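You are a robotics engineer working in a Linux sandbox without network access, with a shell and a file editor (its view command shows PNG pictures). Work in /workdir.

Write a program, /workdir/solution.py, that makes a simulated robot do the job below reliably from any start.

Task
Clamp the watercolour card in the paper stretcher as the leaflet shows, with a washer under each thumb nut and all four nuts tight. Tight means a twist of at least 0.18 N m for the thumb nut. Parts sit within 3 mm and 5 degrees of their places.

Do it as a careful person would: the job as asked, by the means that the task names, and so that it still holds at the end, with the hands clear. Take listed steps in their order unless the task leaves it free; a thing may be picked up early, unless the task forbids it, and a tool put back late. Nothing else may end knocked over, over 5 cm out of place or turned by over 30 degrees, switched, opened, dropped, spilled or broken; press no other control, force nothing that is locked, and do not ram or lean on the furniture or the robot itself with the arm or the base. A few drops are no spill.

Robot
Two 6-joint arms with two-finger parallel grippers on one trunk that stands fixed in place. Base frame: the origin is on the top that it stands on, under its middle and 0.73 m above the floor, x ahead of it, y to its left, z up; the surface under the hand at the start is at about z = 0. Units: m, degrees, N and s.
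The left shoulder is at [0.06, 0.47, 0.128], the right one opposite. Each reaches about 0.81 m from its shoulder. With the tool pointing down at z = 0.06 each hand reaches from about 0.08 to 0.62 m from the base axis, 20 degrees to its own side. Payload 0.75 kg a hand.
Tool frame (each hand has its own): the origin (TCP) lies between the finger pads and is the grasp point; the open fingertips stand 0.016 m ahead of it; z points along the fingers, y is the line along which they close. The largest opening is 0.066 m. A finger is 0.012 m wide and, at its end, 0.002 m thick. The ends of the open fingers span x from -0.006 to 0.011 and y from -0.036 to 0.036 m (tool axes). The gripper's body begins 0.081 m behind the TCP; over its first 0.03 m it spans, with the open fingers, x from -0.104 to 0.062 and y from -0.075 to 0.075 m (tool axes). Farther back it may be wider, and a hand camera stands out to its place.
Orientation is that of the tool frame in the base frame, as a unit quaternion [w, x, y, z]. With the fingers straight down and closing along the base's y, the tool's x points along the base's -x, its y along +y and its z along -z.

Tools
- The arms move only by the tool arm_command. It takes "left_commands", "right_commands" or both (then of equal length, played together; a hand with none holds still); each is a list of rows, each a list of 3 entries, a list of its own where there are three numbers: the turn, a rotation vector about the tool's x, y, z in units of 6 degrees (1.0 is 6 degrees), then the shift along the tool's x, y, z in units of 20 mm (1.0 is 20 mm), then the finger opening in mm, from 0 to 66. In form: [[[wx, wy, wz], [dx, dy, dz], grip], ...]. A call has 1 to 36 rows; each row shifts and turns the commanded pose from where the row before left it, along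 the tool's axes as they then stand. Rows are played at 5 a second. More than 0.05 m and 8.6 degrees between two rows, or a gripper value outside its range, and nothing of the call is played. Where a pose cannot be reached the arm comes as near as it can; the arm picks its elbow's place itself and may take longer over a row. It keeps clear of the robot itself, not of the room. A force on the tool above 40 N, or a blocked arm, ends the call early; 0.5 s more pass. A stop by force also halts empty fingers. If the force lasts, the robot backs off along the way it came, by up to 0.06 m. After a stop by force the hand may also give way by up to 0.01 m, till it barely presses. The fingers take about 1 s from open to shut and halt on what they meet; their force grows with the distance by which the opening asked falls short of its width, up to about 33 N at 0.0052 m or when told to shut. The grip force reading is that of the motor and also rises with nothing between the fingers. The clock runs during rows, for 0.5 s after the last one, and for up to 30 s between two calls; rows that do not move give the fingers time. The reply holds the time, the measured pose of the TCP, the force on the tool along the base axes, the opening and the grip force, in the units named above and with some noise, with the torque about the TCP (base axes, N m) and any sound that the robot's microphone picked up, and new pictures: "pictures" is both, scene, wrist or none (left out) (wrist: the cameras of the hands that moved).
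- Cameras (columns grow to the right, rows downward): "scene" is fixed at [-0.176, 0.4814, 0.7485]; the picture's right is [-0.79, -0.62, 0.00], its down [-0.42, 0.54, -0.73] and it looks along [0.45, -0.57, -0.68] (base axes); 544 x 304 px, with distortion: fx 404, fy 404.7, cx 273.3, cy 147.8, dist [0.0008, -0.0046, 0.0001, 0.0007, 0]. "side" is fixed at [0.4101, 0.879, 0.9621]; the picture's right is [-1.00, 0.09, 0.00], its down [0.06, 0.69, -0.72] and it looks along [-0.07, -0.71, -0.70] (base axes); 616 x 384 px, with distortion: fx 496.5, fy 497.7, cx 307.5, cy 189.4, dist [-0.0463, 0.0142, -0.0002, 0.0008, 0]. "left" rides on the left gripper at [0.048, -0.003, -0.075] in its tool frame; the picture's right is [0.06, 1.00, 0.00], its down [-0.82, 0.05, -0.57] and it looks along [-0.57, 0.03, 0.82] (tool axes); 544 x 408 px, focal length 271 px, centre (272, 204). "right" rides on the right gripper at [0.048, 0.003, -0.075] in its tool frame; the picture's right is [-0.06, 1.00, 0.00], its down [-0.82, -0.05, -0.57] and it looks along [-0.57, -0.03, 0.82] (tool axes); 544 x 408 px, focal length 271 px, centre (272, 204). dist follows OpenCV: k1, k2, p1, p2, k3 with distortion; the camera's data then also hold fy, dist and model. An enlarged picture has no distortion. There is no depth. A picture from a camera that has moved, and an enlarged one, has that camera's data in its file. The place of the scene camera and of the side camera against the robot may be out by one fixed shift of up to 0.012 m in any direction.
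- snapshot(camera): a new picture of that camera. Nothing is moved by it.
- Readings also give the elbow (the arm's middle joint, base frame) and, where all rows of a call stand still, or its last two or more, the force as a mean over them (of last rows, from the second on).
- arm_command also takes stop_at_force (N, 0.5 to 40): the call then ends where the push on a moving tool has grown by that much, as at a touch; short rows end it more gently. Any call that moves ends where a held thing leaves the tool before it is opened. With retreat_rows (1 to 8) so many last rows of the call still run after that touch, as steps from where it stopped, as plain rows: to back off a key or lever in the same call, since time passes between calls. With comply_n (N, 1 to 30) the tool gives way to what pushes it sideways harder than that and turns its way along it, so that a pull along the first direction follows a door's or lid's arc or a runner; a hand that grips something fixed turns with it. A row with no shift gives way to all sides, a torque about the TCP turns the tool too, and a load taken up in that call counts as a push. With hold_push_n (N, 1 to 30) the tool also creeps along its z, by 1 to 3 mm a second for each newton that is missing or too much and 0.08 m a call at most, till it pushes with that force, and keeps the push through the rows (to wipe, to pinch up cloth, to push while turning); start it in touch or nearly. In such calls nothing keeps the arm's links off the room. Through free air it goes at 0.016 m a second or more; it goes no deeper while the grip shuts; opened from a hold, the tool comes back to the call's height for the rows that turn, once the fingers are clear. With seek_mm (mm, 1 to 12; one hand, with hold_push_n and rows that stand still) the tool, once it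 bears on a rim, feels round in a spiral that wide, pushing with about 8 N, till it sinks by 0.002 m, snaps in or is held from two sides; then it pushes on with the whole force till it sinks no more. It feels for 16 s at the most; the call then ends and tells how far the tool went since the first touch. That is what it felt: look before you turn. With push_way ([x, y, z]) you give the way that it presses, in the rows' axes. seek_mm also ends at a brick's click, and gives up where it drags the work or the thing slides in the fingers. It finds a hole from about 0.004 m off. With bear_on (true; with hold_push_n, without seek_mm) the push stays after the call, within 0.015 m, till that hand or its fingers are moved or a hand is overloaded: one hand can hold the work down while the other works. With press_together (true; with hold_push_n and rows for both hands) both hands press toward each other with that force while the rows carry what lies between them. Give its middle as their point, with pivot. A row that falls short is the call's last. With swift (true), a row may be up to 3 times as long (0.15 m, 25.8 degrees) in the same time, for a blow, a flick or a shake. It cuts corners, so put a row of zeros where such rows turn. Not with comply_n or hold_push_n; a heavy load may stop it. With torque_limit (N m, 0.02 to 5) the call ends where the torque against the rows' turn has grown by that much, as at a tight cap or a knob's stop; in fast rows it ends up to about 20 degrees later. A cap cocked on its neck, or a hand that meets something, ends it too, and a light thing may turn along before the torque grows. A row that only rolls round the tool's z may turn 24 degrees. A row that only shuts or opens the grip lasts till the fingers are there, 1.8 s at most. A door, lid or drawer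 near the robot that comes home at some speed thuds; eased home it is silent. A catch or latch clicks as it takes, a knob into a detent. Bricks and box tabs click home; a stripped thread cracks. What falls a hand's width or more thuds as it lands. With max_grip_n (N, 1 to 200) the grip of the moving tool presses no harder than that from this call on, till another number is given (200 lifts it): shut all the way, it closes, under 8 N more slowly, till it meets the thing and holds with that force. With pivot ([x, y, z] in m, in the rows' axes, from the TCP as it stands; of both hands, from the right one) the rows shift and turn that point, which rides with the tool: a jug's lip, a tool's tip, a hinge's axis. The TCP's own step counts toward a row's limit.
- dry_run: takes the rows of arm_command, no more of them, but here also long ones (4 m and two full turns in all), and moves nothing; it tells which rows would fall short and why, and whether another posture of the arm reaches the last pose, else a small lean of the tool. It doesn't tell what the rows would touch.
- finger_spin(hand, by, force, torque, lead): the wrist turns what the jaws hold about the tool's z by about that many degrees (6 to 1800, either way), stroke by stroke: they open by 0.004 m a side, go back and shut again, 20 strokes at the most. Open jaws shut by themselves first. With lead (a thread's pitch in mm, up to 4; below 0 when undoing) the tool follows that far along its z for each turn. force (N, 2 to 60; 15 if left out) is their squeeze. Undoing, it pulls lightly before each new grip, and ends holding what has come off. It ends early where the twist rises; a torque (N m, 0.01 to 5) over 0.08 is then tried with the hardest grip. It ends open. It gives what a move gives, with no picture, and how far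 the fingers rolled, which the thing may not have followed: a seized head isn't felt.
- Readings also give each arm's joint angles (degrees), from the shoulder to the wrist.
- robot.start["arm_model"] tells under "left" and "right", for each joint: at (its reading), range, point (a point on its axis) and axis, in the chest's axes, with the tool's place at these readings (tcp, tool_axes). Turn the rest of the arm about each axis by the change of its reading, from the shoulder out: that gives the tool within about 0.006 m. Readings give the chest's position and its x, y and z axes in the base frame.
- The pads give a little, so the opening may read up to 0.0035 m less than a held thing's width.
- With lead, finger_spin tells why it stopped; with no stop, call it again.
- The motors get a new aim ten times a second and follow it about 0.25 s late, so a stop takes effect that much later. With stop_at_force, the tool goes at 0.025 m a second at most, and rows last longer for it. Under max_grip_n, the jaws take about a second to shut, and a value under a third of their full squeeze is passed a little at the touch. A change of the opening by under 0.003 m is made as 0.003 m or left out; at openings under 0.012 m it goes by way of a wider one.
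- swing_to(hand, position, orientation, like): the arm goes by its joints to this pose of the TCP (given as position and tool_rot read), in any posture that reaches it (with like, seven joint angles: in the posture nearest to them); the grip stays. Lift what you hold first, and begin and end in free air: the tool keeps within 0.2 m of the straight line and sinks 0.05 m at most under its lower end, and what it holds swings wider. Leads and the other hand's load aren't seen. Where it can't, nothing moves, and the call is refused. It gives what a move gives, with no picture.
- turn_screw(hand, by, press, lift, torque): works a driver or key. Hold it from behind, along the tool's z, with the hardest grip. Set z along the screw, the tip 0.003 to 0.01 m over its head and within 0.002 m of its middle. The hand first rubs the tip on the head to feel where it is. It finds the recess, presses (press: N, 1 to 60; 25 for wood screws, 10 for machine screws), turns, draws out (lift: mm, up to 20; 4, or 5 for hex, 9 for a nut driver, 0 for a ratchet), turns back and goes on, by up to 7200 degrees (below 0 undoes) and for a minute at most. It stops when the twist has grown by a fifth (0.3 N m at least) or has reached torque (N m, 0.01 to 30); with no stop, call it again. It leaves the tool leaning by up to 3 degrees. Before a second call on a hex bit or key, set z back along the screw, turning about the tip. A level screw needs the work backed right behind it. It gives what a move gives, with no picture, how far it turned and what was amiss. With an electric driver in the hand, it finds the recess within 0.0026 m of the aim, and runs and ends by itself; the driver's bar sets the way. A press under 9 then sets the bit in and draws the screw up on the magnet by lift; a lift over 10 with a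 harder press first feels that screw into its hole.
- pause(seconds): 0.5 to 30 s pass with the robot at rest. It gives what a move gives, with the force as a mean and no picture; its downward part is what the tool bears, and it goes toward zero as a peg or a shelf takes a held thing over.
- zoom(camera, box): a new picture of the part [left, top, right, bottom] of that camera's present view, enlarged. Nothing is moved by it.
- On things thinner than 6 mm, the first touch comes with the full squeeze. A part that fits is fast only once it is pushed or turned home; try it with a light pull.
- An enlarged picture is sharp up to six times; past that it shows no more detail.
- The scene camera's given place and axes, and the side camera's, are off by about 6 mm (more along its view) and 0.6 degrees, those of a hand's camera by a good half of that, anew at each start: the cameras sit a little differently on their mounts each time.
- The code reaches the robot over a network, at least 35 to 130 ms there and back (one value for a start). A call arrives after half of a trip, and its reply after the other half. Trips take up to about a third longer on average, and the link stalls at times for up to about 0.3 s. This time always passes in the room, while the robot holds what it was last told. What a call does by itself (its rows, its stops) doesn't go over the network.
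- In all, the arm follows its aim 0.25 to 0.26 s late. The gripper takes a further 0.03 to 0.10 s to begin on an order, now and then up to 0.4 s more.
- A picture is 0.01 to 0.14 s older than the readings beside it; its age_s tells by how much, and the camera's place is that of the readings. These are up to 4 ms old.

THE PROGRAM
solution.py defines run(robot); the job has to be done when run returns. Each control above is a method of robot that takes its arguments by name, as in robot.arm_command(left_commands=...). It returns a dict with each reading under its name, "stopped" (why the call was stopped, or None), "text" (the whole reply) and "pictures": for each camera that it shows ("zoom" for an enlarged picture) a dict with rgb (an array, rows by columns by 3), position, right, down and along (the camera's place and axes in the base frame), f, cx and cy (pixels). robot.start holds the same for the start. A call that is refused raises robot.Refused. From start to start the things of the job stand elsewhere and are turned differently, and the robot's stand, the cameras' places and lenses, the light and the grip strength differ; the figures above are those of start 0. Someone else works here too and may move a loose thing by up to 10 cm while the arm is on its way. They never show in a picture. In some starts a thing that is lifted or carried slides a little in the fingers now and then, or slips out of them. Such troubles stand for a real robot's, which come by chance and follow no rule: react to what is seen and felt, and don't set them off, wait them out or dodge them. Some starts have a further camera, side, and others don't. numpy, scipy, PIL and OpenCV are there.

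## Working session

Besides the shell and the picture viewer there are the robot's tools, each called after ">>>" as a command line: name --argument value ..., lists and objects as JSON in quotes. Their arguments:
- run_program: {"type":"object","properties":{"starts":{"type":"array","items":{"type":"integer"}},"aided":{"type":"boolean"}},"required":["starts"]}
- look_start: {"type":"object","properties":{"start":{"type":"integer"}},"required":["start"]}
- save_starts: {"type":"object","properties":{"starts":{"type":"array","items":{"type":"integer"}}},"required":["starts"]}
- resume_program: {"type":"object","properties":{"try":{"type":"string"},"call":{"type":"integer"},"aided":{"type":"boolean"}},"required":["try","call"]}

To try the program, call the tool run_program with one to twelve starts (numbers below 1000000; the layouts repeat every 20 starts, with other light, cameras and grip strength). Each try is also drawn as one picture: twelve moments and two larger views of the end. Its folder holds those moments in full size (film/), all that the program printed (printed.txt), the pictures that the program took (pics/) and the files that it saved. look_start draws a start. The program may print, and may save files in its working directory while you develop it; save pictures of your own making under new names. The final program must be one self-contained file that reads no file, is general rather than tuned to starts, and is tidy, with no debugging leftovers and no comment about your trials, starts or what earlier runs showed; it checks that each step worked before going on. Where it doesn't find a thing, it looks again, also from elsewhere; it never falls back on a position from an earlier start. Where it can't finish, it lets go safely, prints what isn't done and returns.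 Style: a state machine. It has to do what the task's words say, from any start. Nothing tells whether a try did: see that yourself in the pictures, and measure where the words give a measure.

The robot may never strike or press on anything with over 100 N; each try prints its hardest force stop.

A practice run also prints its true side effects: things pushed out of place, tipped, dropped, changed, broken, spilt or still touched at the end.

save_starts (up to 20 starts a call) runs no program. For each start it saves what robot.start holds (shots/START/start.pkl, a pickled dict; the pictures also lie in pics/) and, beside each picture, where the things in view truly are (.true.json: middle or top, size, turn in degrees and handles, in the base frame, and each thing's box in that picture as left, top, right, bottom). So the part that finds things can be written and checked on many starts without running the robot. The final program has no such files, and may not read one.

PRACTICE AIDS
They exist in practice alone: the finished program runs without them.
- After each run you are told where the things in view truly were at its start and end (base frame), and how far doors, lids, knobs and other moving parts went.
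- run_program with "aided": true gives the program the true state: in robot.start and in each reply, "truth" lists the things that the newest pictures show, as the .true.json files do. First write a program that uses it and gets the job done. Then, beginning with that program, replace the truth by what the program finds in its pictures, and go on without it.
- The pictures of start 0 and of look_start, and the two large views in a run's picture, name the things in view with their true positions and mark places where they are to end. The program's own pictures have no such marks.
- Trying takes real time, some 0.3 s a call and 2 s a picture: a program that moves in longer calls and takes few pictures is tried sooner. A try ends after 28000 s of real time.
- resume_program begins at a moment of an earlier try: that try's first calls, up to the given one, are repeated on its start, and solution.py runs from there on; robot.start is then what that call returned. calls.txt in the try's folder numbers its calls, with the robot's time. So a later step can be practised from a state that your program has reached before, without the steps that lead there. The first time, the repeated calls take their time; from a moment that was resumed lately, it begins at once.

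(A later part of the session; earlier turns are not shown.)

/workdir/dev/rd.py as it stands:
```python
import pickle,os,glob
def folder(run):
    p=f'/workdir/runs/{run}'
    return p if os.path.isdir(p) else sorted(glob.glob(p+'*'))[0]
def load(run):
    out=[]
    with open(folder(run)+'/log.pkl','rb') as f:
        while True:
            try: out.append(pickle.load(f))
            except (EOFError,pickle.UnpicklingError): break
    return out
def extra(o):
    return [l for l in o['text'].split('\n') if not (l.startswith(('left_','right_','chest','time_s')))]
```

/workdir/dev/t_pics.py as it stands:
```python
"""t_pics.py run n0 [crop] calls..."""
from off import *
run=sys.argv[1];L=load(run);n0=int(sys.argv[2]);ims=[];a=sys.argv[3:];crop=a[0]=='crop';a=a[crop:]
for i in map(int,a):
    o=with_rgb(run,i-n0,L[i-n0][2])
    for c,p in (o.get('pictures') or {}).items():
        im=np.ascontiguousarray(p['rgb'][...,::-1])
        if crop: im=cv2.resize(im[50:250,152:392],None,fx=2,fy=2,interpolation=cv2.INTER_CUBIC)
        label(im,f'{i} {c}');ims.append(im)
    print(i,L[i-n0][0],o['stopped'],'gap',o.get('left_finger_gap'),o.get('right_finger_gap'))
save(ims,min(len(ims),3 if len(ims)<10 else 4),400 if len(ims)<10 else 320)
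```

```bash
cd /workdir && awk '/^\[7[5-9][0-9] /{p=1} p' runs/028_start65/out.txt | grep -v "grip\|check\|lower" | cut -c1-190 | sed -n 14,120p
```

```text
[776 t=1690 r=1423 c=102] VERIFY 
   base 0.66 0.54 344 [ 0.   -0.    0.24  0.36  0.18  0.24]
   seated? 0.81 0.70 2 [-0.3  -0.32 -0.    0.65 -0.85  7.26]     TRUE err [-0.   0.2  1.9]  tilt 0/0 [0.44, 0.003, 0.07] #780
[780 t=1712 r=1431 c=103] TIGHTEN 
   stance left cost 40 lean 13
      nut 0.91 [-7.15  0.21 47.96]     TRUE err [-0.8  0.7 -0.8]  tilt 0/0 [0.44, 0.003, 0.07] #783
      centred [ 1.39 -0.71 10.22] [ 6.3 -8.2 -0.6] 785
      shut [ 0.71  0.28 -2.17] gap 25.0
   stroke  gap 23.5 [ 1.3 -0.7  0.7] 0.04 0.09     TRUE err [-1.1  1.7  7.7]  tilt 167/11 [0.44, 0.005, 0.073] #788
      nut 0.88 [-0.74  1.99 31.56]     TRUE err [-1.4  1.3 -1. ]  tilt 1/0 [0.44, 0.003, 0.07] #791
      centred [ 2.37  0.12 10.68] [-2.6  3.1  1.1] 793
      shut [ 1.79  1.3  -1.42] gap 25.5
   stroke  gap 25.0 [ 0.6 -1.2  0.1] 0.08 0.07     TRUE err [-2.6  2.5  8.8]  tilt 168/0 [0.439, 0.006, 0.069] #796
      nut 0.88 [-2.79  1.95 28.79]     TRUE err [-1.3  0.6 -0.9]  tilt 0/0 [0.439, 0.006, 0.069] #799
      centred [ 1.34  1.07 12.08] [-2.1  3.5  0.9] 800
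      shut [-0.35  1.21  0.01] gap 25.0
   stroke  gap 24.0 [-5.5  5.   0.5] 0.05 0.07     TRUE err [-1.6  2.9  9.7]  tilt 167/0 [0.438, 0.007, 0.068] #803
      nut 0.89 [-0.87  0.89 27.66]     TRUE err [-1.5  1.3 -0.9]  tilt 1/0 [0.438, 0.007, 0.068] #806
      centred [ 0.61  0.33 12.18] [ 0.7 -1.3  0.5] 808
      shut [ 1.05  1.04 -2.3 ] gap 25.5
   stroke  gap 24.3 [ 1.3 -1.7  0.1] 0.07 0.07     TRUE err [-2.9  2.8  9.7]  tilt 167/0 [0.437, 0.008, 0.068] #811
      nut 0.91 [-2.8   1.57 33.05]     TRUE err [-1.   0.7 -1.7]  tilt 0/0 [0.437, 0.008, 0.068] #814
      centred [ 0.81  1.32 12.91] [-7.1  7.6  0.1] 816
      shut [-0.23  1.41  1.07] gap 25.7
   stroke  gap 24.0 [ 4.6 -6.9  0.5] 0.06 0.12     TRUE err [-1.6  2.7 10.3]  tilt 167/0 [0.437, 0.008, 0.067] #819
      nut 0.91 [-2.16  1.47 33.63]     TRUE err [-1.   0.9 -1.3]  tilt 0/0 [0.437, 0.008, 0.067] #822
      centred [ 2.3  -0.48 10.47] [ 1.  -1.1 -3.4] 827
      shut [ 0.69  0.86 -0.65] gap 25.7
   stroke  gap 24.0 [ 5.1 -7.2 -1. ] 0.07 0.08     TRUE err [-0.3  2.4 10. ]  tilt 167/0 [0.437, 0.008, 0.066] #830
      nut 0.91 [-3.57  4.76 30.68]     TRUE err [-1.3  1.3 -1.4]  tilt 0/0 [0.437, 0.008, 0.066] #833
      centred [ 0.72  1.07 12.71] [-5.6  7.6 -2. ] 835
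      shut [-0.51  1.24  1.45] gap 25.7
   stroke  gap 24.5 [ 0.2 -1.5 -1. ] 0.04 0.04     TRUE err [-0.6  2.7 12.4]  tilt 166/0 [0.437, 0.008, 0.065] #838
      nut 0.91 [-2.9   2.29 29.51]     TRUE err [-1.5  1.4 -1.4]  tilt 0/0 [0.437, 0.008, 0.065] #841
      centred [ 0.33  1.13 13.58] [0.7 0.3 1.9] 842
      shut [-2.78  1.47  3.7 ] gap 26.0
      nut 0.89 [-0.73 -0.09 14.96]     TRUE err [-1.3  1.3 -1. ]  tilt 0/0 [0.437, 0.008, 0.065] #845
      centred [ 1.   -0.34 13.68] [ 7.  -8.6  0.4] 847
      shut [ 1.06  1.23 -0.3 ] gap 25.7
   stroke  gap 24.0 [-4.7  6.3  0. ] 0.14 0.05     TRUE err [-6.4  3.5 10. ]  tilt 168/0 [0.437, 0.011, 0.065] #850
      nut 0.87 [-2.17 -2.35 32.03]     TRUE err [-1.   0.6 -0.6]  tilt 0/0 [0.437, 0.011, 0.065] #853
      centred [ 1.42 -0.18 13.48] [ 3.8 -4.6 -1.2] 856
      shut [-0.2   1.46  1.03] gap 26.0
   stroke stopped in row 24 (left hand): the torque grew by the amount gap 25.0 [ 0.2  0.  -0.5] -0.28 0.05     TRUE err [-3.5  2.5 12.2]  tilt 167/0 [0.436, 0.012, 0.065] #859
      nut 0.81 [ 0.69  3.13 29.71]     TRUE err [ 0.   1.1 -0.9]  tilt 0/0 [0.436, 0.012, 0.065] #863
      centred [ 3.04  0.74 12.47] [-6.8  7.3 -0.6] 865
      shut [1.14 0.16 2.49] gap 24.3
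   pull [ 0.    0.16  0.16  0.21  0.19  0.18  0.18  0.15  0.13  0.12  0.06  0.06  0.02 -0.02  0.1   0.24  0.26  0.22  0.26  0.19  0.15] friction 0.07 [-2.56  2.22 -1.36] gap 26.2     TRUE er
      nut 0.82 [ 3.38 -2.39 29.53]     TRUE err [-0.4  0.1 -1. ]  tilt 0/0 [0.437, 0.012, 0.065] #890
      centred [ 2.95 -0.44 12.1 ] [-7.6  6.8 -2.1] 892
      shut [ 0.59 -0.28  2.21] gap 25.0
   pull [ 0.    0.13  0.1   0.09  0.02 -0.1   0.12  0.22  0.22  0.21  0.18  0.17  0.11] friction 0.07 [-3.39 -1.1  -0.76] gap 26.2     TRUE err [-2.6 -1.3 12.5]  tilt 167/0 [0.436, 0.012, 0.
      nut 0.84 [ 2.82  3.79 32.45]     TRUE err [ 0.4  0.4 -1. ]  tilt 0/0 [0.436, 0.012, 0.065] #909
      centred [ 3.68 -0.57 11.99] [ 6.3 -7.2  1.4] 912
      shut [-1.11 -0.39  0.38] gap 25.3
   pull [ 0.    0.11  0.1   0.03  0.01 -0.05  0.19  0.26  0.27  0.23  0.22  0.21  0.17] friction 0.07 [-0.17  3.63 -0.99] gap 26.0     TRUE err [-1.2  4.7 10.1]  tilt 168/0 [0.437, 0.012, 0.
[928 t=2007 r=1708 c=106] VERIFY 
   base 0.61 0.39 349 [ 0.   -0.    2.28  1.39  5.84  0.22]
   seated? 0.78 0.65 2 [ 0.03 -1.17  0.    0.65 -0.92  1.98]     TRUE err [-0.2  0.2  1.8]  tilt 1/0 [0.437, 0.012, 0.065] #932
[932 t=2029 r=1717 c=107] CHOOSE 
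END [] 0
```

View /workdir/runs/028_start65/film.png

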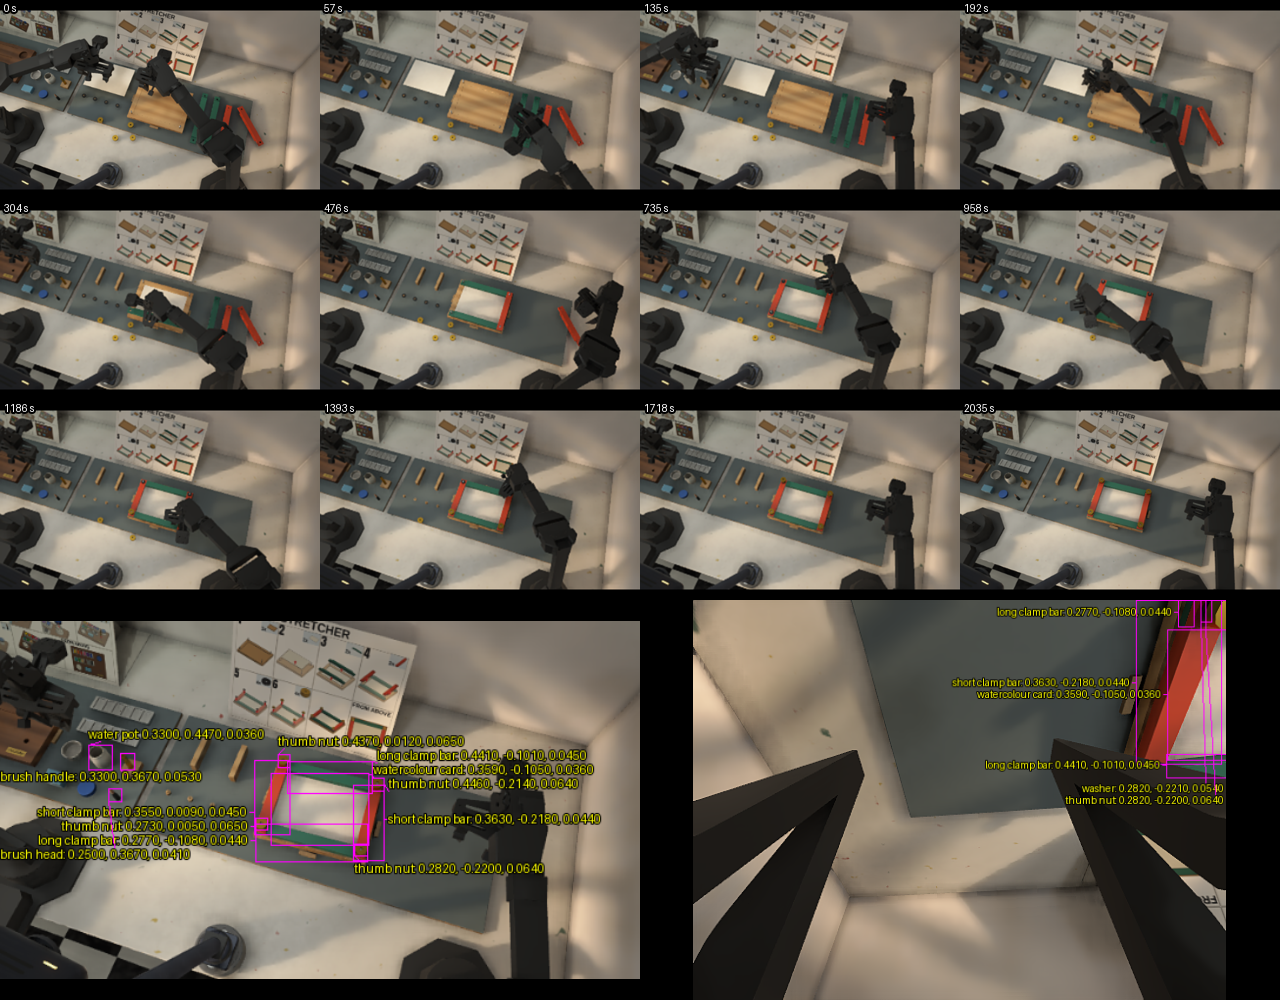

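```bash
cd /workdir/dev && cat > t_turns.py <<'E'
from rd import *
import sys,numpy as np,re
for pat in sys.argv[1:]:
  for d in sorted(glob.glob(f'/workdir/runs/{pat}*')):
    run=d.split('/')[-1];H={}
    with open(d+'/log.pkl','rb') as f:
        i=-1
        while True:
            try: name,k,o=pickle.load(f);i+=1
            except Exception: break
            T=o.get('truth') or []
            b=[t for t in T if t['name']=='stretcher base']
            if b: by=b[0]['yaw'];bc=b[0]['centre']
            for t in T:
                if t['name']=='thumb nut' and .063<t['centre'][2]<.0715 and abs(abs(t['centre'][0]-bc[0])-.082)<.008 and abs(abs(t['centre'][1]-bc[1])-.113)<.008 and t['tilt']<3:
                    H.setdefault((t['centre'][0]>bc[0],t['centre'][1]>bc[1]),[]).append((i,t['yaw']-by,t['centre'][2]))
    for k,h in H.items():
        d_=np.diff([x[1] for x in h]);d_=-((-d_+25)%360-25);c=-np.r_[0,np.cumsum(d_)]
        ch=[(h[j][0],int(c[j])) for j in range(len(c)) if j and abs(c[j]-c[j-1])>1.5]
        print(run,'%+d%+d'%(2*k[0]-1,2*k[1]-1),'z0 %.3f total %d'%(h[0][2],c[-1]),' '.join(f'{a}:{b}' for a,b in ch[-7:]))
E
python3 t_turns.py 028 | cut -c1-170
```

```text
028_start57 -1+1 z0 0.070 total 2200 423:2007 430:2184 440:2186 441:2190 442:2194 443:2197 444:2201
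028_start57 -1-1 z0 0.071 total 2201 637:1706 644:1995 652:2187 662:2190 663:2193 664:2197 665:2201
028_start57 +1+1 z0 0.070 total 2198 844:2017 852:2182 864:2184 865:2188 866:2191 867:2194 868:2198
028_start57 +1-1 z0 0.071 total 2530 963:2000 972:2288 990:2516 998:2519 999:2523 1000:2527 1001:2530
028_start61 -1+1 z0 0.071 total 2200 556:2180 557:2183 558:2187 559:2191 560:2194 561:2197 562:2201
028_start61 -1-1 z0 0.070 total 2211 657:1406 664:1680 672:1970 679:2202 689:2205 690:2209 691:2212
028_start61 +1-1 z0 0.071 total 2228 767:1426 774:1720 781:1994 789:2217 798:2220 799:2224 800:2228
028_start61 +1+1 z0 0.071 total 2454 925:2433 937:2436 938:2439 939:2443 940:2447 941:2450 942:2454
028_start64 -1+1 z0 0.070 total 2204 542:2184 551:2187 552:2191 553:2194 554:2198 555:2201 556:2204
028_start64 +1-1 z0 0.071 total 2264 659:1995 667:2248 675:2250 676:2253 677:2257 678:2260 679:2264
028_start64 -1-1 z0 0.070 total 2182 769:2036 776:2166 785:2169 786:2172 787:2176 788:2179 789:2182
028_start64 +1+1 z0 0.070 total 2479 919:2309 928:2460 936:2464 937:2467 938:2471 939:2474 950:2479
028_start65 -1+1 z0 0.070 total 2198 460:1974 468:2181 478:2185 479:2188 480:2192 481:2196 482:2199
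028_start65 -1-1 z0 0.071 total 2200 568:2023 569:2184 577:2187 578:2190 579:2193 580:2196 581:2200
028_start65 +1-1 z0 0.070 total 2187 654:1440 664:1721 671:2010 680:2170 689:2173 690:2176 691:2179
028_start65 +1+1 z0 0.070 total 2464 838:1943 849:1941 850:2212 859:2449 868:2450 869:2452 870:2454
028_start69 -1+1 z0 0.070 total 2196 477:1974 485:2182 494:2184 495:2188 496:2191 497:2194 498:2197
028_start69 +1-1 z0 0.070 total 2201 615:1953 622:2182 630:2185 631:2190 632:2194 633:2197 634:2201
028_start69 +1+1 z0 0.070 total 2181 711:1638 718:1908 729:2167 737:2170 738:2174 739:2178 740:2181
028_start69 -1-1 z0 0.070 total 2242 817:1433 824:1721 831:2016 839:2232 851:2236 852:2239 853:2242
028_start71 +1-1 z0 0.070 total 2199 533:1650 534:1940 541:2185 552:2188 553:2192 554:2196 555:2200
028_start71 -1+1 z0 0.070 total 2201 641:1971 648:2182 657:2186 658:2189 659:2193 660:2197 661:2201
028_start71 -1-1 z0 0.070 total 2184 823:2164 824:2167 825:2171 826:2175 827:2178 828:2182 829:2184
028_start71 +1+1 z0 0.070 total 2753 975:2220 983:2489 990:2741 1001:2744 1002:2747 1003:2750 1004:2753
028_start75 -1+1 z0 0.070 total 2205 508:2187 517:2189 518:2193 519:2196 520:2200 521:2203 522:2205
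028_start75 +1+1 z0 0.071 total 2183 621:2163 630:2166 631:2169 632:2173 633:2177 634:2180 635:2183
028_start75 +1-1 z0 0.070 total 2202 768:2022 776:2186 786:2189 787:2192 788:2196 789:2199 790:2202
028_start75 -1-1 z0 0.071 total 2240 1002:1441 1009:1736 1016:2024 1023:2228 1032:2231 1033:2235 1034:2239
028_start76 -1-1 z0 0.070 total 2206 591:2183 599:2187 600:2191 601:2195 602:2199 603:2202 604:2206
028_start76 -1+1 z0 0.071 total 2204 715:2184 724:2187 725:2190 726:2194 727:2197 728:2201 729:2204
028_start76 +1-1 z0 0.070 total 2180 874:1708 884:1979 891:2167 901:2169 902:2173 903:2176 904:2180
028_start76 +1+1 z0 0.070 total 2186 1056:2165 1057:2168 1058:2172 1059:2176 1060:2179 1061:2183 1062:2186
```

```bash
cd /workdir && sed -n '632,700p;758,790p' runs/028_start71/out.txt | cut -c1-180
```

```text
[673 t=1535 r=1243 c=106] PUT_DOWN 
   grip thumb nut 0.97 1.00 1.00 [ 0.02  0.64 -0.09  0.34  0.06 -0.63] gap 23.1
   put down TRUE err [2.1 2.1 0.5]  tilt 0/2 [0.279, 0.049, 0.021] #676
[679 t=1548 r=1251 c=107] INSPECT thumb nut [280.  45.  21.]
   inspect thumb nut [281.31  42.82  20.1 ] tilt 1 0.71 [0.57 0.92]
[681 t=1560 r=1259 c=109] PLAN 
   move right cost 3 seat 0 pitch 5 [ 1.39  0.   10.99] [ 274.79 -227.74   70.17]
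[681 t=1560 r=1259 c=109] TAKE 
   check thumb nut 0.48 0.05 [-0.17 -0.03 -0.   -3.86 -0.4  -0.85]     TRUE err [-1.5 -0.8 -0.7]  tilt 0/0 [0.28, 0.049, 0.02] #683
TROUBLE the thumb nut has been moved
[683 t=1572 r=1264 c=110] RECOVER 
[684 t=1574 r=1264 c=110] CHOOSE 
[684 t=1574 r=1264 c=110] INSPECT thumb nut [456. 260.  21.]
   inspect thumb nut [455.96 260.19  20.71] tilt 0 0.00 [0. 0.]
TROUBLE a thumb nut is not where it was seen
[687 t=1587 r=1274 c=114] RECOVER 
[688 t=1592 r=1275 c=114] CHOOSE 
[688 t=1592 r=1275 c=114] SURVEY 
   candidate thumb nut 0.72 0.69 [183.18 253.44  11.85]
   candidate thumb nut 0.51 0.01 [ 461.57 -211.74   23.33]
[697 t=1628 r=1295 c=119] CHOOSE 
[697 t=1628 r=1295 c=119] INSPECT thumb nut [183. 253.  12.]
   inspect thumb nut [183.74 253.86   7.7 ] tilt 85 0.64 [0.8  0.49]
   inspect thumb nut [185.35 253.91   9.3 ] tilt 23 0.52 [0.6 0.4]
   inspect thumb nut [186.46 256.45  10.78] tilt 91 0.79 [0.87 0.85]
[706 t=1677 r=1320 c=127] PLAN 
   move left cost 45 seat None pitch 90 [0.5 0.  8.5] [219.9  164.98  26.29]
[706 t=1677 r=1325 c=132] TAKE 
   check thumb nut 0.81 0.72 [-0.02  0.31 -0.16  0.82 -2.17  0.13]     TRUE err [3.  0.9 0.4]  tilt 91/90 [0.185, 0.259, 0.012] #708
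   check thumb nut 0.82 0.71 [-0.02  0.35 -0.48 -0.13 -0.27 -0.18]     TRUE err [2.9 0.7 0.2]  tilt 91/90 [0.185, 0.259, 0.012] #709
   at grasp [ 0.16  0.16 -0.12 -0.22  0.25 -0.64] [ 0.6 -0.3  1.9]
   check thumb nut 0.86 0.79 [-0.03  0.44 -0.52  0.2   0.14  0.44]     TRUE err [3.1 0.8 0.7]  tilt 91/90 [0.185, 0.259, 0.012] #710
   shut gap 23.1
   grip thumb nut 0.91 0.88 0.86 [ 0.26  1.06  0.24  0.63  0.09 -0.24] gap 23.1
   lifted TRUE err [3.2 0.9 0.8]  tilt 90/90 [0.183, 0.26, 0.042] #712
[712 t=1699 r=1333 c=133] PUT_DOWN 
   grip thumb nut 0.92 0.88 0.85 [-0.   -0.01  0.09 -0.04  0.    0.13] gap 23.1
   put down TRUE err [ 1.2  1.7 -0.1]  tilt 90/90 [0.219, 0.169, 0.026] #715
[718 t=1708 r=1338 c=133] INSPECT thumb nut [219. 165.  26.]
   inspect thumb nut [219.02 165.57  25.75] tilt 89 0.75 [0.89 0.63]
[720 t=1714 r=1342 c=135] PLAN 
   move left cost 57 seat None pitch 45 [ 4.18  0.   10.27] [220.57  24.98  21.57]
[720 t=1714 r=1343 c=135] TAKE 
   check thumb nut 0.58 0.23 [-0.09 -0.   -0.05  2.76  0.27 -0.22]     TRUE err [3.7 2.6 1.5]  tilt 90/90 [0.219, 0.169, 0.024] #722
   check thumb nut 0.56 0.19 [-0.07  0.   -0.14  0.45  0.   -0.62]     TRUE err [4.1 2.6 0.9]  tilt 90/90 [0.219, 0.169, 0.024] #724
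   at grasp [ 0.19 -0.24 -0.24  0.16  0.82 -1.01] [1.3 0.2 2.1]
   check thumb nut 0.60 0.28 [-0.33 -0.   -0.25 -0.13 -0.45 -0.59]     TRUE err [4.  2.1 0.3]  tilt 90/90 [0.219, 0.169, 0.024] #725
   shut gap 23.1
   grip thumb nut 0.75 0.65 0.24 [-0.36 14.02 -0.26  1.56 -0.15  2.95] gap 23.1
   lifted TRUE err [ 4.4 -1.9 -0.7]  tilt 103/90 [0.217, 0.169, 0.054] #727
[727 t=1738 r=1353 c=136] PUT_DOWN 
TROUBLE the thumb nut cannot be put there as it is held
[727 t=1738 r=1353 c=136] RECOVER 
   grip thumb nut 0.68 0.50 0.37 [ 0.29 -9.45  0.08 -2.08  0.09 -0.53] gap 23.1
   put down TRUE err [ 1.5  2.5 -2.5]  tilt 90/86 [0.248, 0.208, 0.028] #731
[734 t=1752 r=1362 c=136] CHOOSE 
[734 t=1752 r=1362 c=136] INSPECT thumb nut [281.  43.  20.]
   inspect thumb nut [279.49  44.06  19.6 ] tilt 1 0.71 [0.91 0.61]
[736 t=1764 r=1369 c=139] PLAN 
   move right cost 4 seat 0 pitch 5 [ 1.39  0.   10.99] [ 274.79 -227.74   70.17]
[736 t=1764 r=1370 c=139] TAKE 
   check thumb nut 0.91 0.83 [ 0.05  0.01 -0.   -2.08 -1.59 -0.5 ]     TRUE err [-1.5 -0.7 -0.5]  tilt 0/0 [0.28, 0.049, 0.02] #738
   check thumb nut 0.75 0.22 [ 0.    0.12 -0.   -0.17  0.21 -0.01]     TRUE err [-1.7 -0.5 -0.5]  tilt 0/0 [0.28, 0.049, 0.02] #739
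   at grasp [-0.01  0.15  0.13  0.15 -0.67  0.3 ] [-0.2 -1.   2. ]
   check thumb nut 0.93 0.60 [-0.23  0.11 -0.   -0.14 -0.07 -0.18]     TRUE err [-1.8 -0.6 -0.7]  tilt 0/0 [0.28, 0.049, 0.02] #740
   shut gap 23.1
   grip thumb nut 0.95 0.96 0.88 [-0.27 -0.04 -0.    0.03 -0.06 -1.4 ] gap 23.1
   lifted TRUE err [-1.9 -1.   0. ]  tilt 1/1 [0.28, 0.05, 0.045] #742
[742 t=1782 r=1378 c=140] SEAT 
   seated? 0.78 0.67 2 [ 0.64  0.18  0.    0.3   0.47 -0.43]     TRUE err [-1.  -0.1 -0.2]  tilt 1/0 [0.276, -0.223, 0.064] #833
[833 t=1997 r=1572 c=144] CHOOSE 
[833 t=1997 r=1572 c=144] INSPECT thumb nut [249. 205.  26.]
   inspect thumb nut [248.52 202.22  22.83] tilt 90 0.72 [0.88 0.66]
[836 t=2015 r=1582 c=146] PLAN 
   move left cost 67 seat None pitch 50 [ 4.45  0.   10.11] [221.1  183.74  21.66]
[836 t=2015 r=1582 c=147] TAKE 
   check thumb nut 0.76 0.56 [ 0.01  0.01 -1.31  0.13 -0.02 -0.08]     TRUE err [1.5 0.9 0.3]  tilt 90/90 [0.248, 0.207, 0.024] #837
   check thumb nut 0.72 0.43 [ 0.13  0.01 -1.2  -0.28  0.25 -0.1 ]     TRUE err [1.2 1.2 0.2]  tilt 90/90 [0.248, 0.207, 0.024] #838
   at grasp [-0.07 -0.21  0.2  -0.84 -0.63 -1.04] [ 0.2 -0.4  2. ]
   check thumb nut 0.68 0.36 [ 0.17  0.02 -1.39 -0.07 -0.22 -0.11]     TRUE err [1.1 1.  0. ]  tilt 90/90 [0.248, 0.207, 0.024] #839
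   shut gap 23.1
   grip thumb nut 0.91 0.87 0.60 [ 0.82  6.72 -0.29 -0.51  0.16  2.61] gap 23.1
   lifted TRUE err [ 1.   2.9 -2.9]  tilt 97/90 [0.247, 0.206, 0.053] #841
[841 t=2029 r=1590 c=148] PUT_DOWN 
TROUBLE the thumb nut cannot be put there as it is held
[841 t=2029 r=1590 c=148] RECOVER 
   grip thumb nut 0.89 0.85 0.51 [ 0.63  0.06  0.24 -0.18  0.24  0.32] gap 23.1
   put down TRUE err [ 2.4  2.5 -3.4]  tilt 90/83 [0.249, 0.226, 0.028] #846
[849 t=2039 r=1597 c=148] CHOOSE 
[849 t=2039 r=1597 c=148] INSPECT thumb nut [251. 223.  25.]
   inspect thumb nut [250.22 221.43  23.05] tilt 91 0.72 [0.92 0.55]
[851 t=2047 r=1603 c=151] PLAN 
   move left cost 74 seat None pitch 40 [ 0.68  0.   12.42] [251.18 223.68  21.66]
[851 t=2047 r=1604 c=152] TAKE 
   check thumb nut 0.85 0.76 [-0.07 -0.   -0.13  1.83  0.63 -0.52]     TRUE err [3.9 0.8 0. ]  tilt 91/90 [0.249, 0.227, 0.024] #852
   check thumb nut 0.81 0.74 [ 0.02  0.   -0.24  0.1   0.42 -0.19]     TRUE err [ 4.   1.2 -0.2]  tilt 91/90 [0.249, 0.227, 0.024] #854
   at grasp [-0.13 -0.14 -0.16  0.3   0.19 -0.02] [-0.2 -0.7  2.4]
   check thumb nut 0.86 0.78 [ 0.07  0.   -0.03 -0.29  0.21 -0.04]     TRUE err [ 3.7  1.4 -0.2]  tilt 91/90 [0.249, 0.227, 0.024] #855
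   shut gap 23.1
   grip thumb nut 0.83 0.79 0.70 [ 0.46  0.59  0.32  0.07  0.07 -0.57] gap 23.1
   lifted TRUE err [ 4.4  1.5 -0.6]  tilt 90/90 [0.249, 0.227, 0.054] #857
[857 t=2060 r=1613 c=152] PUT_DOWN 
```

```bash
cd /workdir && sed -n '440,585p' runs/028_start57/out.txt | grep -v "grip thumb" | cut -c1-170 | awk 'NR<50 || NR>85'; echo ==========; sed -n '540,564p;650,675p' runs/028_start75/out.txt | cut -c1-180
```

```text
      nut 0.89 [-0.41  0.13 32.46]     TRUE err [ 0.2  1.8 -0.6]  tilt 1/0 [0.278, 0.057, 0.066] #410
      centred [ 2.14 -0.75 10.83] [-3.7  6.2 -0.7] 413
      shut [-1.04  1.44 -0.87] gap 23.5
   stroke  gap 23.5 [ 1.6 -2.1 -0.4] 0.12 0.03     TRUE err [ 0.3  1.4 10.4]  tilt 180/0 [0.278, 0.057, 0.065] #416
      nut 0.88 [-1.83  0.99 28.19]     TRUE err [ 0.   2.  -0.1]  tilt 1/0 [0.278, 0.057, 0.065] #419
      centred [ 0.43 -0.63 13.  ] [ 0.8 -1.8  2.5] 420
      shut [-1.44  1.55  1.56] gap 25.1
   stroke  gap 25.1 [ 0.1 -0.8  0. ] 0.06 0.05     TRUE err [ 0.7  1.3 13.5]  tilt 180/0 [0.278, 0.057, 0.064] #423
      nut 0.90 [-0.98 -0.9  30.77]     TRUE err [0.2 1.7 0.2]  tilt 0/0 [0.278, 0.057, 0.064] #426
      centred [ 2.31 -0.35 13.29] [-0.5 -0.6  2.3] 427
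      shut [1.15 1.38 1.95] gap 24.6
   stroke stopped in row 17 (left hand): the torque grew by the amount gap 23.5 [-0.1 -0.2  0.7] -0.26 0.04     TRUE err [ 1.4  0.1 13.6]  tilt 179/0 [0.278, 0.057, 0.064
      nut 0.86 [ 0.19  2.14 29.07]     TRUE err [ 1.3  0.4 -0.4]  tilt 1/0 [0.278, 0.057, 0.064] #434
      centred [ 3.56  0.5  11.64] [ 2.6 -6.9  0.3] 437
      shut [ 0.78 -0.54  0.01] gap 23.2
   pull [0.   0.21 0.18 0.27 0.34 0.34] friction 0.05 [-1.41 -0.46  0.16] gap 23.2     TRUE err [ 3.1 -2.  11.3]  tilt 180/0 [0.278, 0.057, 0.064] #444
[446 t=1033 r=860 c=73] VERIFY 
   base 0.77 0.64 547 [ 0.   -0.   -0.27 -0.76  1.85  0.22]
   seated? 0.84 0.76 2 [-0.33 -0.82 -0.    0.79  0.67  0.85]     TRUE err [0.4 0.7 1.2]  tilt 1/0 [0.278, 0.057, 0.064] #448
[448 t=1040 r=863 c=74] CHOOSE 
[448 t=1040 r=863 c=74] INSPECT thumb nut [204. 101.  20.]
   inspect thumb nut [204.94 102.35  21.18] tilt 0 0.89 [0.9  0.88]
[450 t=1048 r=869 c=77] PLAN 
   move left cost 4 seat 3 pitch 10 [ 1.78  0.   10.96] [428.8   46.35  70.39]
[450 t=1048 r=869 c=77] TAKE 
   check thumb nut 0.90 0.86 [ 0.18 -0.05 -0.    0.46 -0.82 -1.11]     TRUE err [1.2 0.6 0.1]  tilt 0/0 [0.217, 0.111, 0.02] #451
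   check thumb nut 0.89 0.80 [ 0.06 -0.01  0.   -0.07 -0.14 -0.37]     TRUE err [ 1.1  0.5 -0.3]  tilt 0/0 [0.217, 0.111, 0.02] #452
   at grasp [-0.13 -0.06  0.36  0.12 -0.87  0.25] [ 1.  -1.1  2.4]
   check thumb nut 0.90 0.84 [-0.02 -0.19  0.    0.19 -0.19 -0.21]     TRUE err [ 1.3  0.3 -0.5]  tilt 0/0 [0.217, 0.111, 0.02] #453
   shut gap 23.2
   lifted TRUE err [ 1.1 -0.2  0.1]  tilt 1/0 [0.216, 0.113, 0.048] #455
[455 t=1058 r=875 c=77] SEAT 
   lower [ 0.46  0.2  -0.25 -1.25 -1.54  1.1 ] [-7.   7.7 -2.7]     TRUE err [ 1.3 -0.2  1.5]  tilt 1/0 [0.439, 0.055, 0.089] #457
   base 0.75 0.71 111 [ 0.   -0.   -0.18  0.93 -1.25  0.01]
   dab 0 [0. 0. 0. 0. 0. 0.]
   lower [-0.31  0.04 -0.61 -0.82 -2.05  1.32] [ 1.1 -1.5  2.1]     TRUE err [ 1.1 -0.2  0.7]  tilt 0/0 [0.441, 0.053, 0.084] #458
   over [ 0.37  0.41  0.03 -1.32  1.85 -0.38] [ 1.4 -1.2 -2.8]
   lower [-0.18 -0.25  0.06  1.05  0.49  3.56] [ 2.9 -2.4  9.1]     TRUE err [ 0.9 -0.7  1.5]  tilt 0/1 [0.443, 0.056, 0.076] #466
   dab 1 [-0.    0.   -0.01 -0.33 -0.1   0.  ]
   lower [-0.07  0.23  0.31  0.36  0.86 -1.78] [-5.8  5.6 -2.6]     TRUE err [ 0.9 -0.4  0.6]  tilt 0/0 [0.442, 0.056, 0.081] #467
   over [-0.05 -0.04 -0.07  0.33 -0.21 -0.76] [ 3.1 -2.7 -1.7]
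   lower [-0.48 -0.49 -0.09  1.96 -2.2   3.99] [ 3.6 -2.8  8.6]     TRUE err [ 1.5 -0.4  0.9]  tilt 1/1 [0.443, 0.053, 0.077] #470
   dab 2 [-0.   -0.   -0.05 -0.39  0.58 -0.  ]
   lower [ 0.22  0.14 -0.02 -0.31 -0.57 -1.41] [-0.2  0.9 -3.5]     TRUE err [ 1.2 -0.1  1. ]  tilt 0/0 [0.441, 0.055, 0.081] #471
   over [-0.02 -0.09 -0.19  0.36  0.28  0.74] [ 1.3 -1.9 -1.9]
   lower [-0.69 -0.45  0.29  1.29 -1.32  4.08] [ 3.6 -3.   8.7]     TRUE err [ 1.8 -0.9  1. ]  tilt 1/1 [0.442, 0.055, 0.077] #476
   dab 3 [ 0.   -0.    0.54 -1.   -0.42 -0.  ]
   lower [-0.15  0.01  0.13  0.17  0.49  0.74] [-3.6  3.7 -0.8]     TRUE err [ 1.  -0.1  1.1]  tilt 0/0 [0.441, 0.055, 0.083] #477
   over [ 0.06 -0.   -0.04 -0.03  0.29 -0.78] [-4.6  4.  -0.7]
   over [-0.04 -0.07  0.04  0.22 -0.22  1.  ] [ 1.4 -1.8  1.7]
   lower [-0.23  0.02  0.12  0.26 -0.04  4.  ] [ 2.2 -3.2  9.3]     TRUE err [ 1.7 -0.7  0.9]  tilt 0/0 [0.441, 0.055, 0.077] #536
   dab 12 [-0.   -0.   -0.31  1.22 -0.83 -0.  ]
   lower [-0.08  0.06  0.05 -1.28  0.49 -0.79] [-7.   7.2 -2. ]     TRUE err [ 1.1 -0.2  0.6]  tilt 0/0 [0.442, 0.055, 0.082] #537
   over [ 0.25  0.09 -0.    0.06  0.6   0.97] [-3.4  2.7 -2.8]
   lower [-0.69 -0.38 -0.15  0.42 -0.85  4.24] [ 3.  -3.8  9.8]     TRUE err [ 0.8 -0.5  1.2]  tilt 1/1 [0.444, 0.054, 0.077] #543
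   dab 13 [-0.    0.    0.17 -1.58  0.94 -0.  ]
   lower [ 0.33  0.66  0.08 -0.7   1.33 -5.49] [ 3.4 -2.6 -2.4]     TRUE err [ 0.9 -0.6  0.9]  tilt 1/1 [0.44, 0.058, 0.077] #544
   over [ 0.11 -0.08  0.28  0.69 -0.14 -1.41] [ 4.5 -5.3 -0.4]
   lower [-0.33 -0.58 -0.47  0.48 -0.97  3.59] [ 8.3 -7.8  1. ]     TRUE err [ 1.1 -0.9  1.5]  tilt 1/1 [0.441, 0.056, 0.076] #552
   dab 14 [ 0.    0.    0.29 -2.16  0.81 -0.  ]
   lower [ 0.25  0.08 -0.41 -0.73  0.97  0.29] [-5.4  6.1 -1.8]     TRUE err [ 1.3 -0.1  0.7]  tilt 0/0 [0.439, 0.057, 0.083] #553
   over [-0.08  0.03  0.01  0.04 -0.05 -1.64] [ 7.2 -8.   0. ]
   lower [-0.42  0.08  0.13  0.94 -0.16  4.03] [ 2.4 -3.8  9.1]     TRUE err [ 1.9 -0.2  0.9]  tilt 0/0 [0.44, 0.056, 0.077] #559
TROUBLE the thumb nut does not go onto its stud
[559 t=1181 r=989 c=84] RECOVER 
   put down TRUE err [ 1.9 -0.9  0.8]  tilt 0/0 [0.435, 0.103, 0.022] #563
[566 t=1191 r=996 c=85] RELOCATE 
   refound base 0.86 0.81 979 [-0.01  0.   -0.33 -1.2   0.35  0.19]
[568 t=1198 r=1001 c=86] CHOOSE 
[568 t=1198 r=1001 c=86] INSPECT thumb nut [ 197. -152.   20.]
   inspect thumb nut [ 197.51 -150.38   18.43] tilt 2 0.87 [0.9  0.89]
[571 t=1216 r=1010 c=89] PLAN 
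   move right cost 1 seat 0 pitch 0 [ 1.  0. 11.] [ 263.41 -179.21   70.5 ]
==========
   base 0.68 0.50 580 [-0.   -0.   -0.24 -1.08  1.41  0.04]
   seated? 0.82 0.72 2 [ 0.3  -0.23  0.    0.66 -0.44  0.06]     TRUE err [-0.1  0.6  0.1]  tilt 0/0 [0.278, 0.057, 0.064] #526
[526 t=1166 r=978 c=88] CHOOSE 
[526 t=1166 r=978 c=88] INSPECT thumb nut [489. 103.  20.]
   inspect thumb nut [488.77 103.53  20.49] tilt 1 0.83 [0.9 0.9]
[528 t=1178 r=985 c=90] PLAN 
   move left cost 4 seat 3 pitch 10 [ 1.78  0.   10.96] [437.04  60.29  70.05]
[528 t=1178 r=985 c=90] TAKE 
   check thumb nut 0.90 0.81 [-0.07 -0.11 -0.    0.07 -0.42 -0.5 ]     TRUE err [-0.1 -0.3 -0. ]  tilt 0/0 [0.493, 0.1, 0.02] #529
   check thumb nut 0.90 0.80 [-0.07 -0.1   0.    0.28  0.1  -0.07]     TRUE err [ 0.2 -0.2 -0.1]  tilt 0/0 [0.493, 0.1, 0.02] #531
   at grasp [-0.23 -0.32 -0.01  0.07 -1.19  0.95] [ 0.9 -1.5  2.5]
   check thumb nut 0.90 0.81 [-0.16 -0.05  0.   -0.45 -0.34 -0.14]     TRUE err [-0.3 -0.5 -0.2]  tilt 0/0 [0.493, 0.1, 0.02] #532
   shut gap 23.4
   grip thumb nut 0.97 0.96 0.90 [-0.18  0.46  0.2  -0.45  0.07  0.04] gap 23.4
   lifted TRUE err [ 0.4 -0.9 -0.3]  tilt 1/1 [0.492, 0.101, 0.046] #534
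[534 t=1191 r=993 c=91] SEAT 
TROUBLE the left arm was stopped on its way
[535 t=1193 r=994 c=91] RECOVER 
[536 t=1194 r=995 c=91] RELOCATE 
   refound base 0.73 0.63 947 [ 0.01 -0.    0.05  1.1  -0.09  0.07]
[538 t=1200 r=1000 c=92] CHOOSE 
[538 t=1200 r=1000 c=92] INSPECT thumb nut [433.  59.  25.]
   inspect thumb nut [428.6   63.61  25.  ] tilt 0 0.00 [0. 0.]
   inspect thumb nut [445.51  97.05  20.19] tilt 0 0.91 [0.91 0.91]
[542 t=1220 r=1009 c=95] PLAN 
   inspect thumb nut [252.36 229.14  25.1 ] tilt 88 0.64 [0.78 0.45]
   inspect thumb nut [251.89 225.06  24.13] tilt 90 0.61 [0.59 0.63]
   inspect thumb nut [252.59 224.36  24.96] tilt 91 0.75 [0.62 0.87]
[658 t=1499 r=1246 c=119] PLAN 
   move left cost 68 seat None pitch 50 [ 4.45  0.   10.11] [219.15  68.63  21.62]
[658 t=1499 r=1247 c=120] TAKE 
   check thumb nut 0.66 0.35 [-0.04 -0.   -0.26  0.25  0.45 -0.43]     TRUE err [ 1.5 -0.4  0.5]  tilt 91/90 [0.255, 0.221, 0.024] #659
   check thumb nut 0.59 0.23 [-0.17 -0.01 -0.25  0.07 -0.2  -0.69]     TRUE err [ 1.6 -0.6 -0.2]  tilt 91/90 [0.255, 0.221, 0.024] #660
   at grasp [ 0.24  0.01  0.14  0.39 -0.5  -0.99] [1.3 0.2 2.6]
   check thumb nut 0.62 0.29 [-0.39 -0.02 -0.51 -0.25 -0.17 -0.08]     TRUE err [ 1.3 -0.7 -0.2]  tilt 91/90 [0.255, 0.221, 0.024] #661
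   shut gap 23.1
   grip thumb nut 0.84 0.74 0.47 [-0.04  8.86 -0.47  0.02 -0.09  4.76] gap 23.1
   lifted TRUE err [ 1.4 -2.9 -4.9]  tilt 99/90 [0.253, 0.218, 0.056] #663
[663 t=1513 r=1255 c=121] PUT_DOWN 
TROUBLE the thumb nut cannot be put there as it is held
[663 t=1513 r=1255 c=121] RECOVER 
   grip thumb nut 0.83 0.72 0.36 [-0.23  0.17 -0.11 -0.22 -0.11  0.46] gap 23.1
   put down TRUE err [-2.  -0.4 -5.1]  tilt 90/81 [0.256, 0.225, 0.031] #667
[670 t=1526 r=1263 c=121] CHOOSE 
[670 t=1526 r=1263 c=121] INSPECT thumb nut [156. 246.   7.]
   inspect thumb nut [155.61 245.85   8.25] tilt 0 0.86 [0.86 0.9 ]
[672 t=1534 r=1269 c=124] PLAN 
   move left cost 41 seat None pitch 10 [ 0.91  0.   10.96] [219.13  48.63  21.62]
[672 t=1534 r=1270 c=124] TAKE 
   check thumb nut 0.85 0.70 [-0.04 -0.1  -0.   -0.   -1.03 -0.66]     TRUE err [ 0.2 -0.7 -0.4]  tilt 0/0 [0.159, 0.241, 0.008] #673
   check thumb nut 0.85 0.68 [-0.07 -0.17 -0.   -0.01 -0.09 -0.37]     TRUE err [ 0.2 -0.8 -0.8]  tilt 0/0 [0.159, 0.241, 0.008] #674
```

```bash
cd /workdir && sed -n '466,575p' runs/028_start57/out.txt | grep "lower\|base\|dab" | awk '/dab/{d=$2; a=$0} /base/{print} /lower/{n++; if ($0 ~ /0\.07[0-9]\] #/) print d, $0}' | sed 's/  */ /g' | cut -c1-170; cd dev; python3 - <<'E'
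from off import *
L=load('028_start57')
last=None
for i in range(448,570):
    T=L[i][2].get('truth') or []
    s=' '.join('%s%s/%.0f'%(t['name'][:5],tuple(int(round(1000*c)) for c in t['centre']),t['yaw']) for t in T if t['name'] in('stretcher base',) or (t['name']=='washer' and t['centre'][0]>.4 and t['centre'][1]>0))
    if s!=last: print(i,s,end=' | ')
    last=s
E
python3 t_pics.py 028_start57 0 crop 457 458 465 466 476 543 >/dev/null
```

```text
 base 0.75 0.71 111 [ 0. -0. -0.18 0.93 -1.25 0.01]
0 lower [-0.18 -0.25 0.06 1.05 0.49 3.56] [ 2.9 -2.4 9.1] TRUE err [ 0.9 -0.7 1.5] tilt 0/1 [0.443, 0.056, 0.076] #466
1 lower [-0.48 -0.49 -0.09 1.96 -2.2 3.99] [ 3.6 -2.8 8.6] TRUE err [ 1.5 -0.4 0.9] tilt 1/1 [0.443, 0.053, 0.077] #470
2 lower [-0.69 -0.45 0.29 1.29 -1.32 4.08] [ 3.6 -3. 8.7] TRUE err [ 1.8 -0.9 1. ] tilt 1/1 [0.442, 0.055, 0.077] #476
3 lower [-0.1 -0.59 -0.12 0.64 -0.93 3.96] [ 3.3 -2.6 8.3] TRUE err [ 1.5 -0.5 0.9] tilt 1/1 [0.441, 0.054, 0.077] #481
4 lower [-0.09 0.52 0.23 -1.54 -1.51 -2.96] [-0.8 0. -3.8] TRUE err [ 0.8 -0.4 1.4] tilt 1/0 [0.44, 0.055, 0.079] #482
4 lower [-0.35 -0.22 0.28 1.07 -0.9 1.45] [ 4.1 -3.2 1.5] TRUE err [ 1.4 -0.8 0.4] tilt 0/1 [0.442, 0.056, 0.075] #487
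4 lower [-0.24 -0.41 0.22 1.38 -0.56 3.48] [ 1.3 -3.2 2.2] TRUE err [ 1.8 -0.5 1.4] tilt 0/1 [0.442, 0.056, 0.073] #488
 base 0.71 0.59 110 [ 0. -0. 0.11 0.69 -0.13 0.01]
5 lower [ 0.09 -0.56 -0.38 0.1 -0.29 4.08] [-0.4 -1.1 6.3] TRUE err [ 0.7 -0.5 1. ] tilt 1/0 [0.442, 0.055, 0.077] #498
6 lower [ 0.08 -0.41 0.03 1.22 -1.08 3.67] [ 2.8 -1.9 10.4] TRUE err [ 1. -0.3 0.6] tilt 0/0 [0.443, 0.055, 0.077] #506
7 lower [-0.42 -0.17 -0.1 -0.17 -0.59 2.61] [ 0.3 -1.6 2.7] TRUE err [ 1.4 -0.6 0.5] tilt 0/1 [0.442, 0.056, 0.076] #514
8 lower [ 0.09 -1. -0.6 0.73 -1.09 4.29] [ 3.5 -3.2 8.7] TRUE err [0.7 0. 1.2] tilt 1/1 [0.442, 0.053, 0.077] #522
9 lower [-0.5 -0.45 -0.04 1.11 -0.91 4.2 ] [ 1. -2.3 7.2] TRUE err [ 1.4 -0.2 1.1] tilt 1/1 [0.445, 0.054, 0.077] #525
 base 0.68 0.63 110 [ 0. -0. 0. -0.18 0.26 0. ]
10 lower [ 0.43 -0.5 0.16 0.65 -0.03 3.16] [ 1.8 -2.2 1.7] TRUE err [ 0.9 -0.1 1.1] tilt 1/0 [0.443, 0.056, 0.076] #531
11 lower [-0.23 0.02 0.12 0.26 -0.04 4. ] [ 2.2 -3.2 9.3] TRUE err [ 1.7 -0.7 0.9] tilt 0/0 [0.441, 0.055, 0.077] #536
12 lower [-0.69 -0.38 -0.15 0.42 -0.85 4.24] [ 3. -3.8 9.8] TRUE err [ 0.8 -0.5 1.2] tilt 1/1 [0.444, 0.054, 0.077] #543
13 lower [ 0.33 0.66 0.08 -0.7 1.33 -5.49] [ 3.4 -2.6 -2.4] TRUE err [ 0.9 -0.6 0.9] tilt 1/1 [0.44, 0.058, 0.077] #544
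13 lower [-0.33 -0.58 -0.47 0.48 -0.97 3.59] [ 8.3 -7.8 1. ] TRUE err [ 1.1 -0.9 1.5] tilt 1/1 [0.441, 0.056, 0.076] #552
14 lower [-0.42 0.08 0.13 0.94 -0.16 4.03] [ 2.4 -3.8 9.1] TRUE err [ 1.9 -0.2 0.9] tilt 0/0 [0.44, 0.056, 0.077] #559
448 washe(441, 56, 55)/-91 stret(359, -56, 41)/-90 | 569 washe(441, 56, 55)/-91 | 
```

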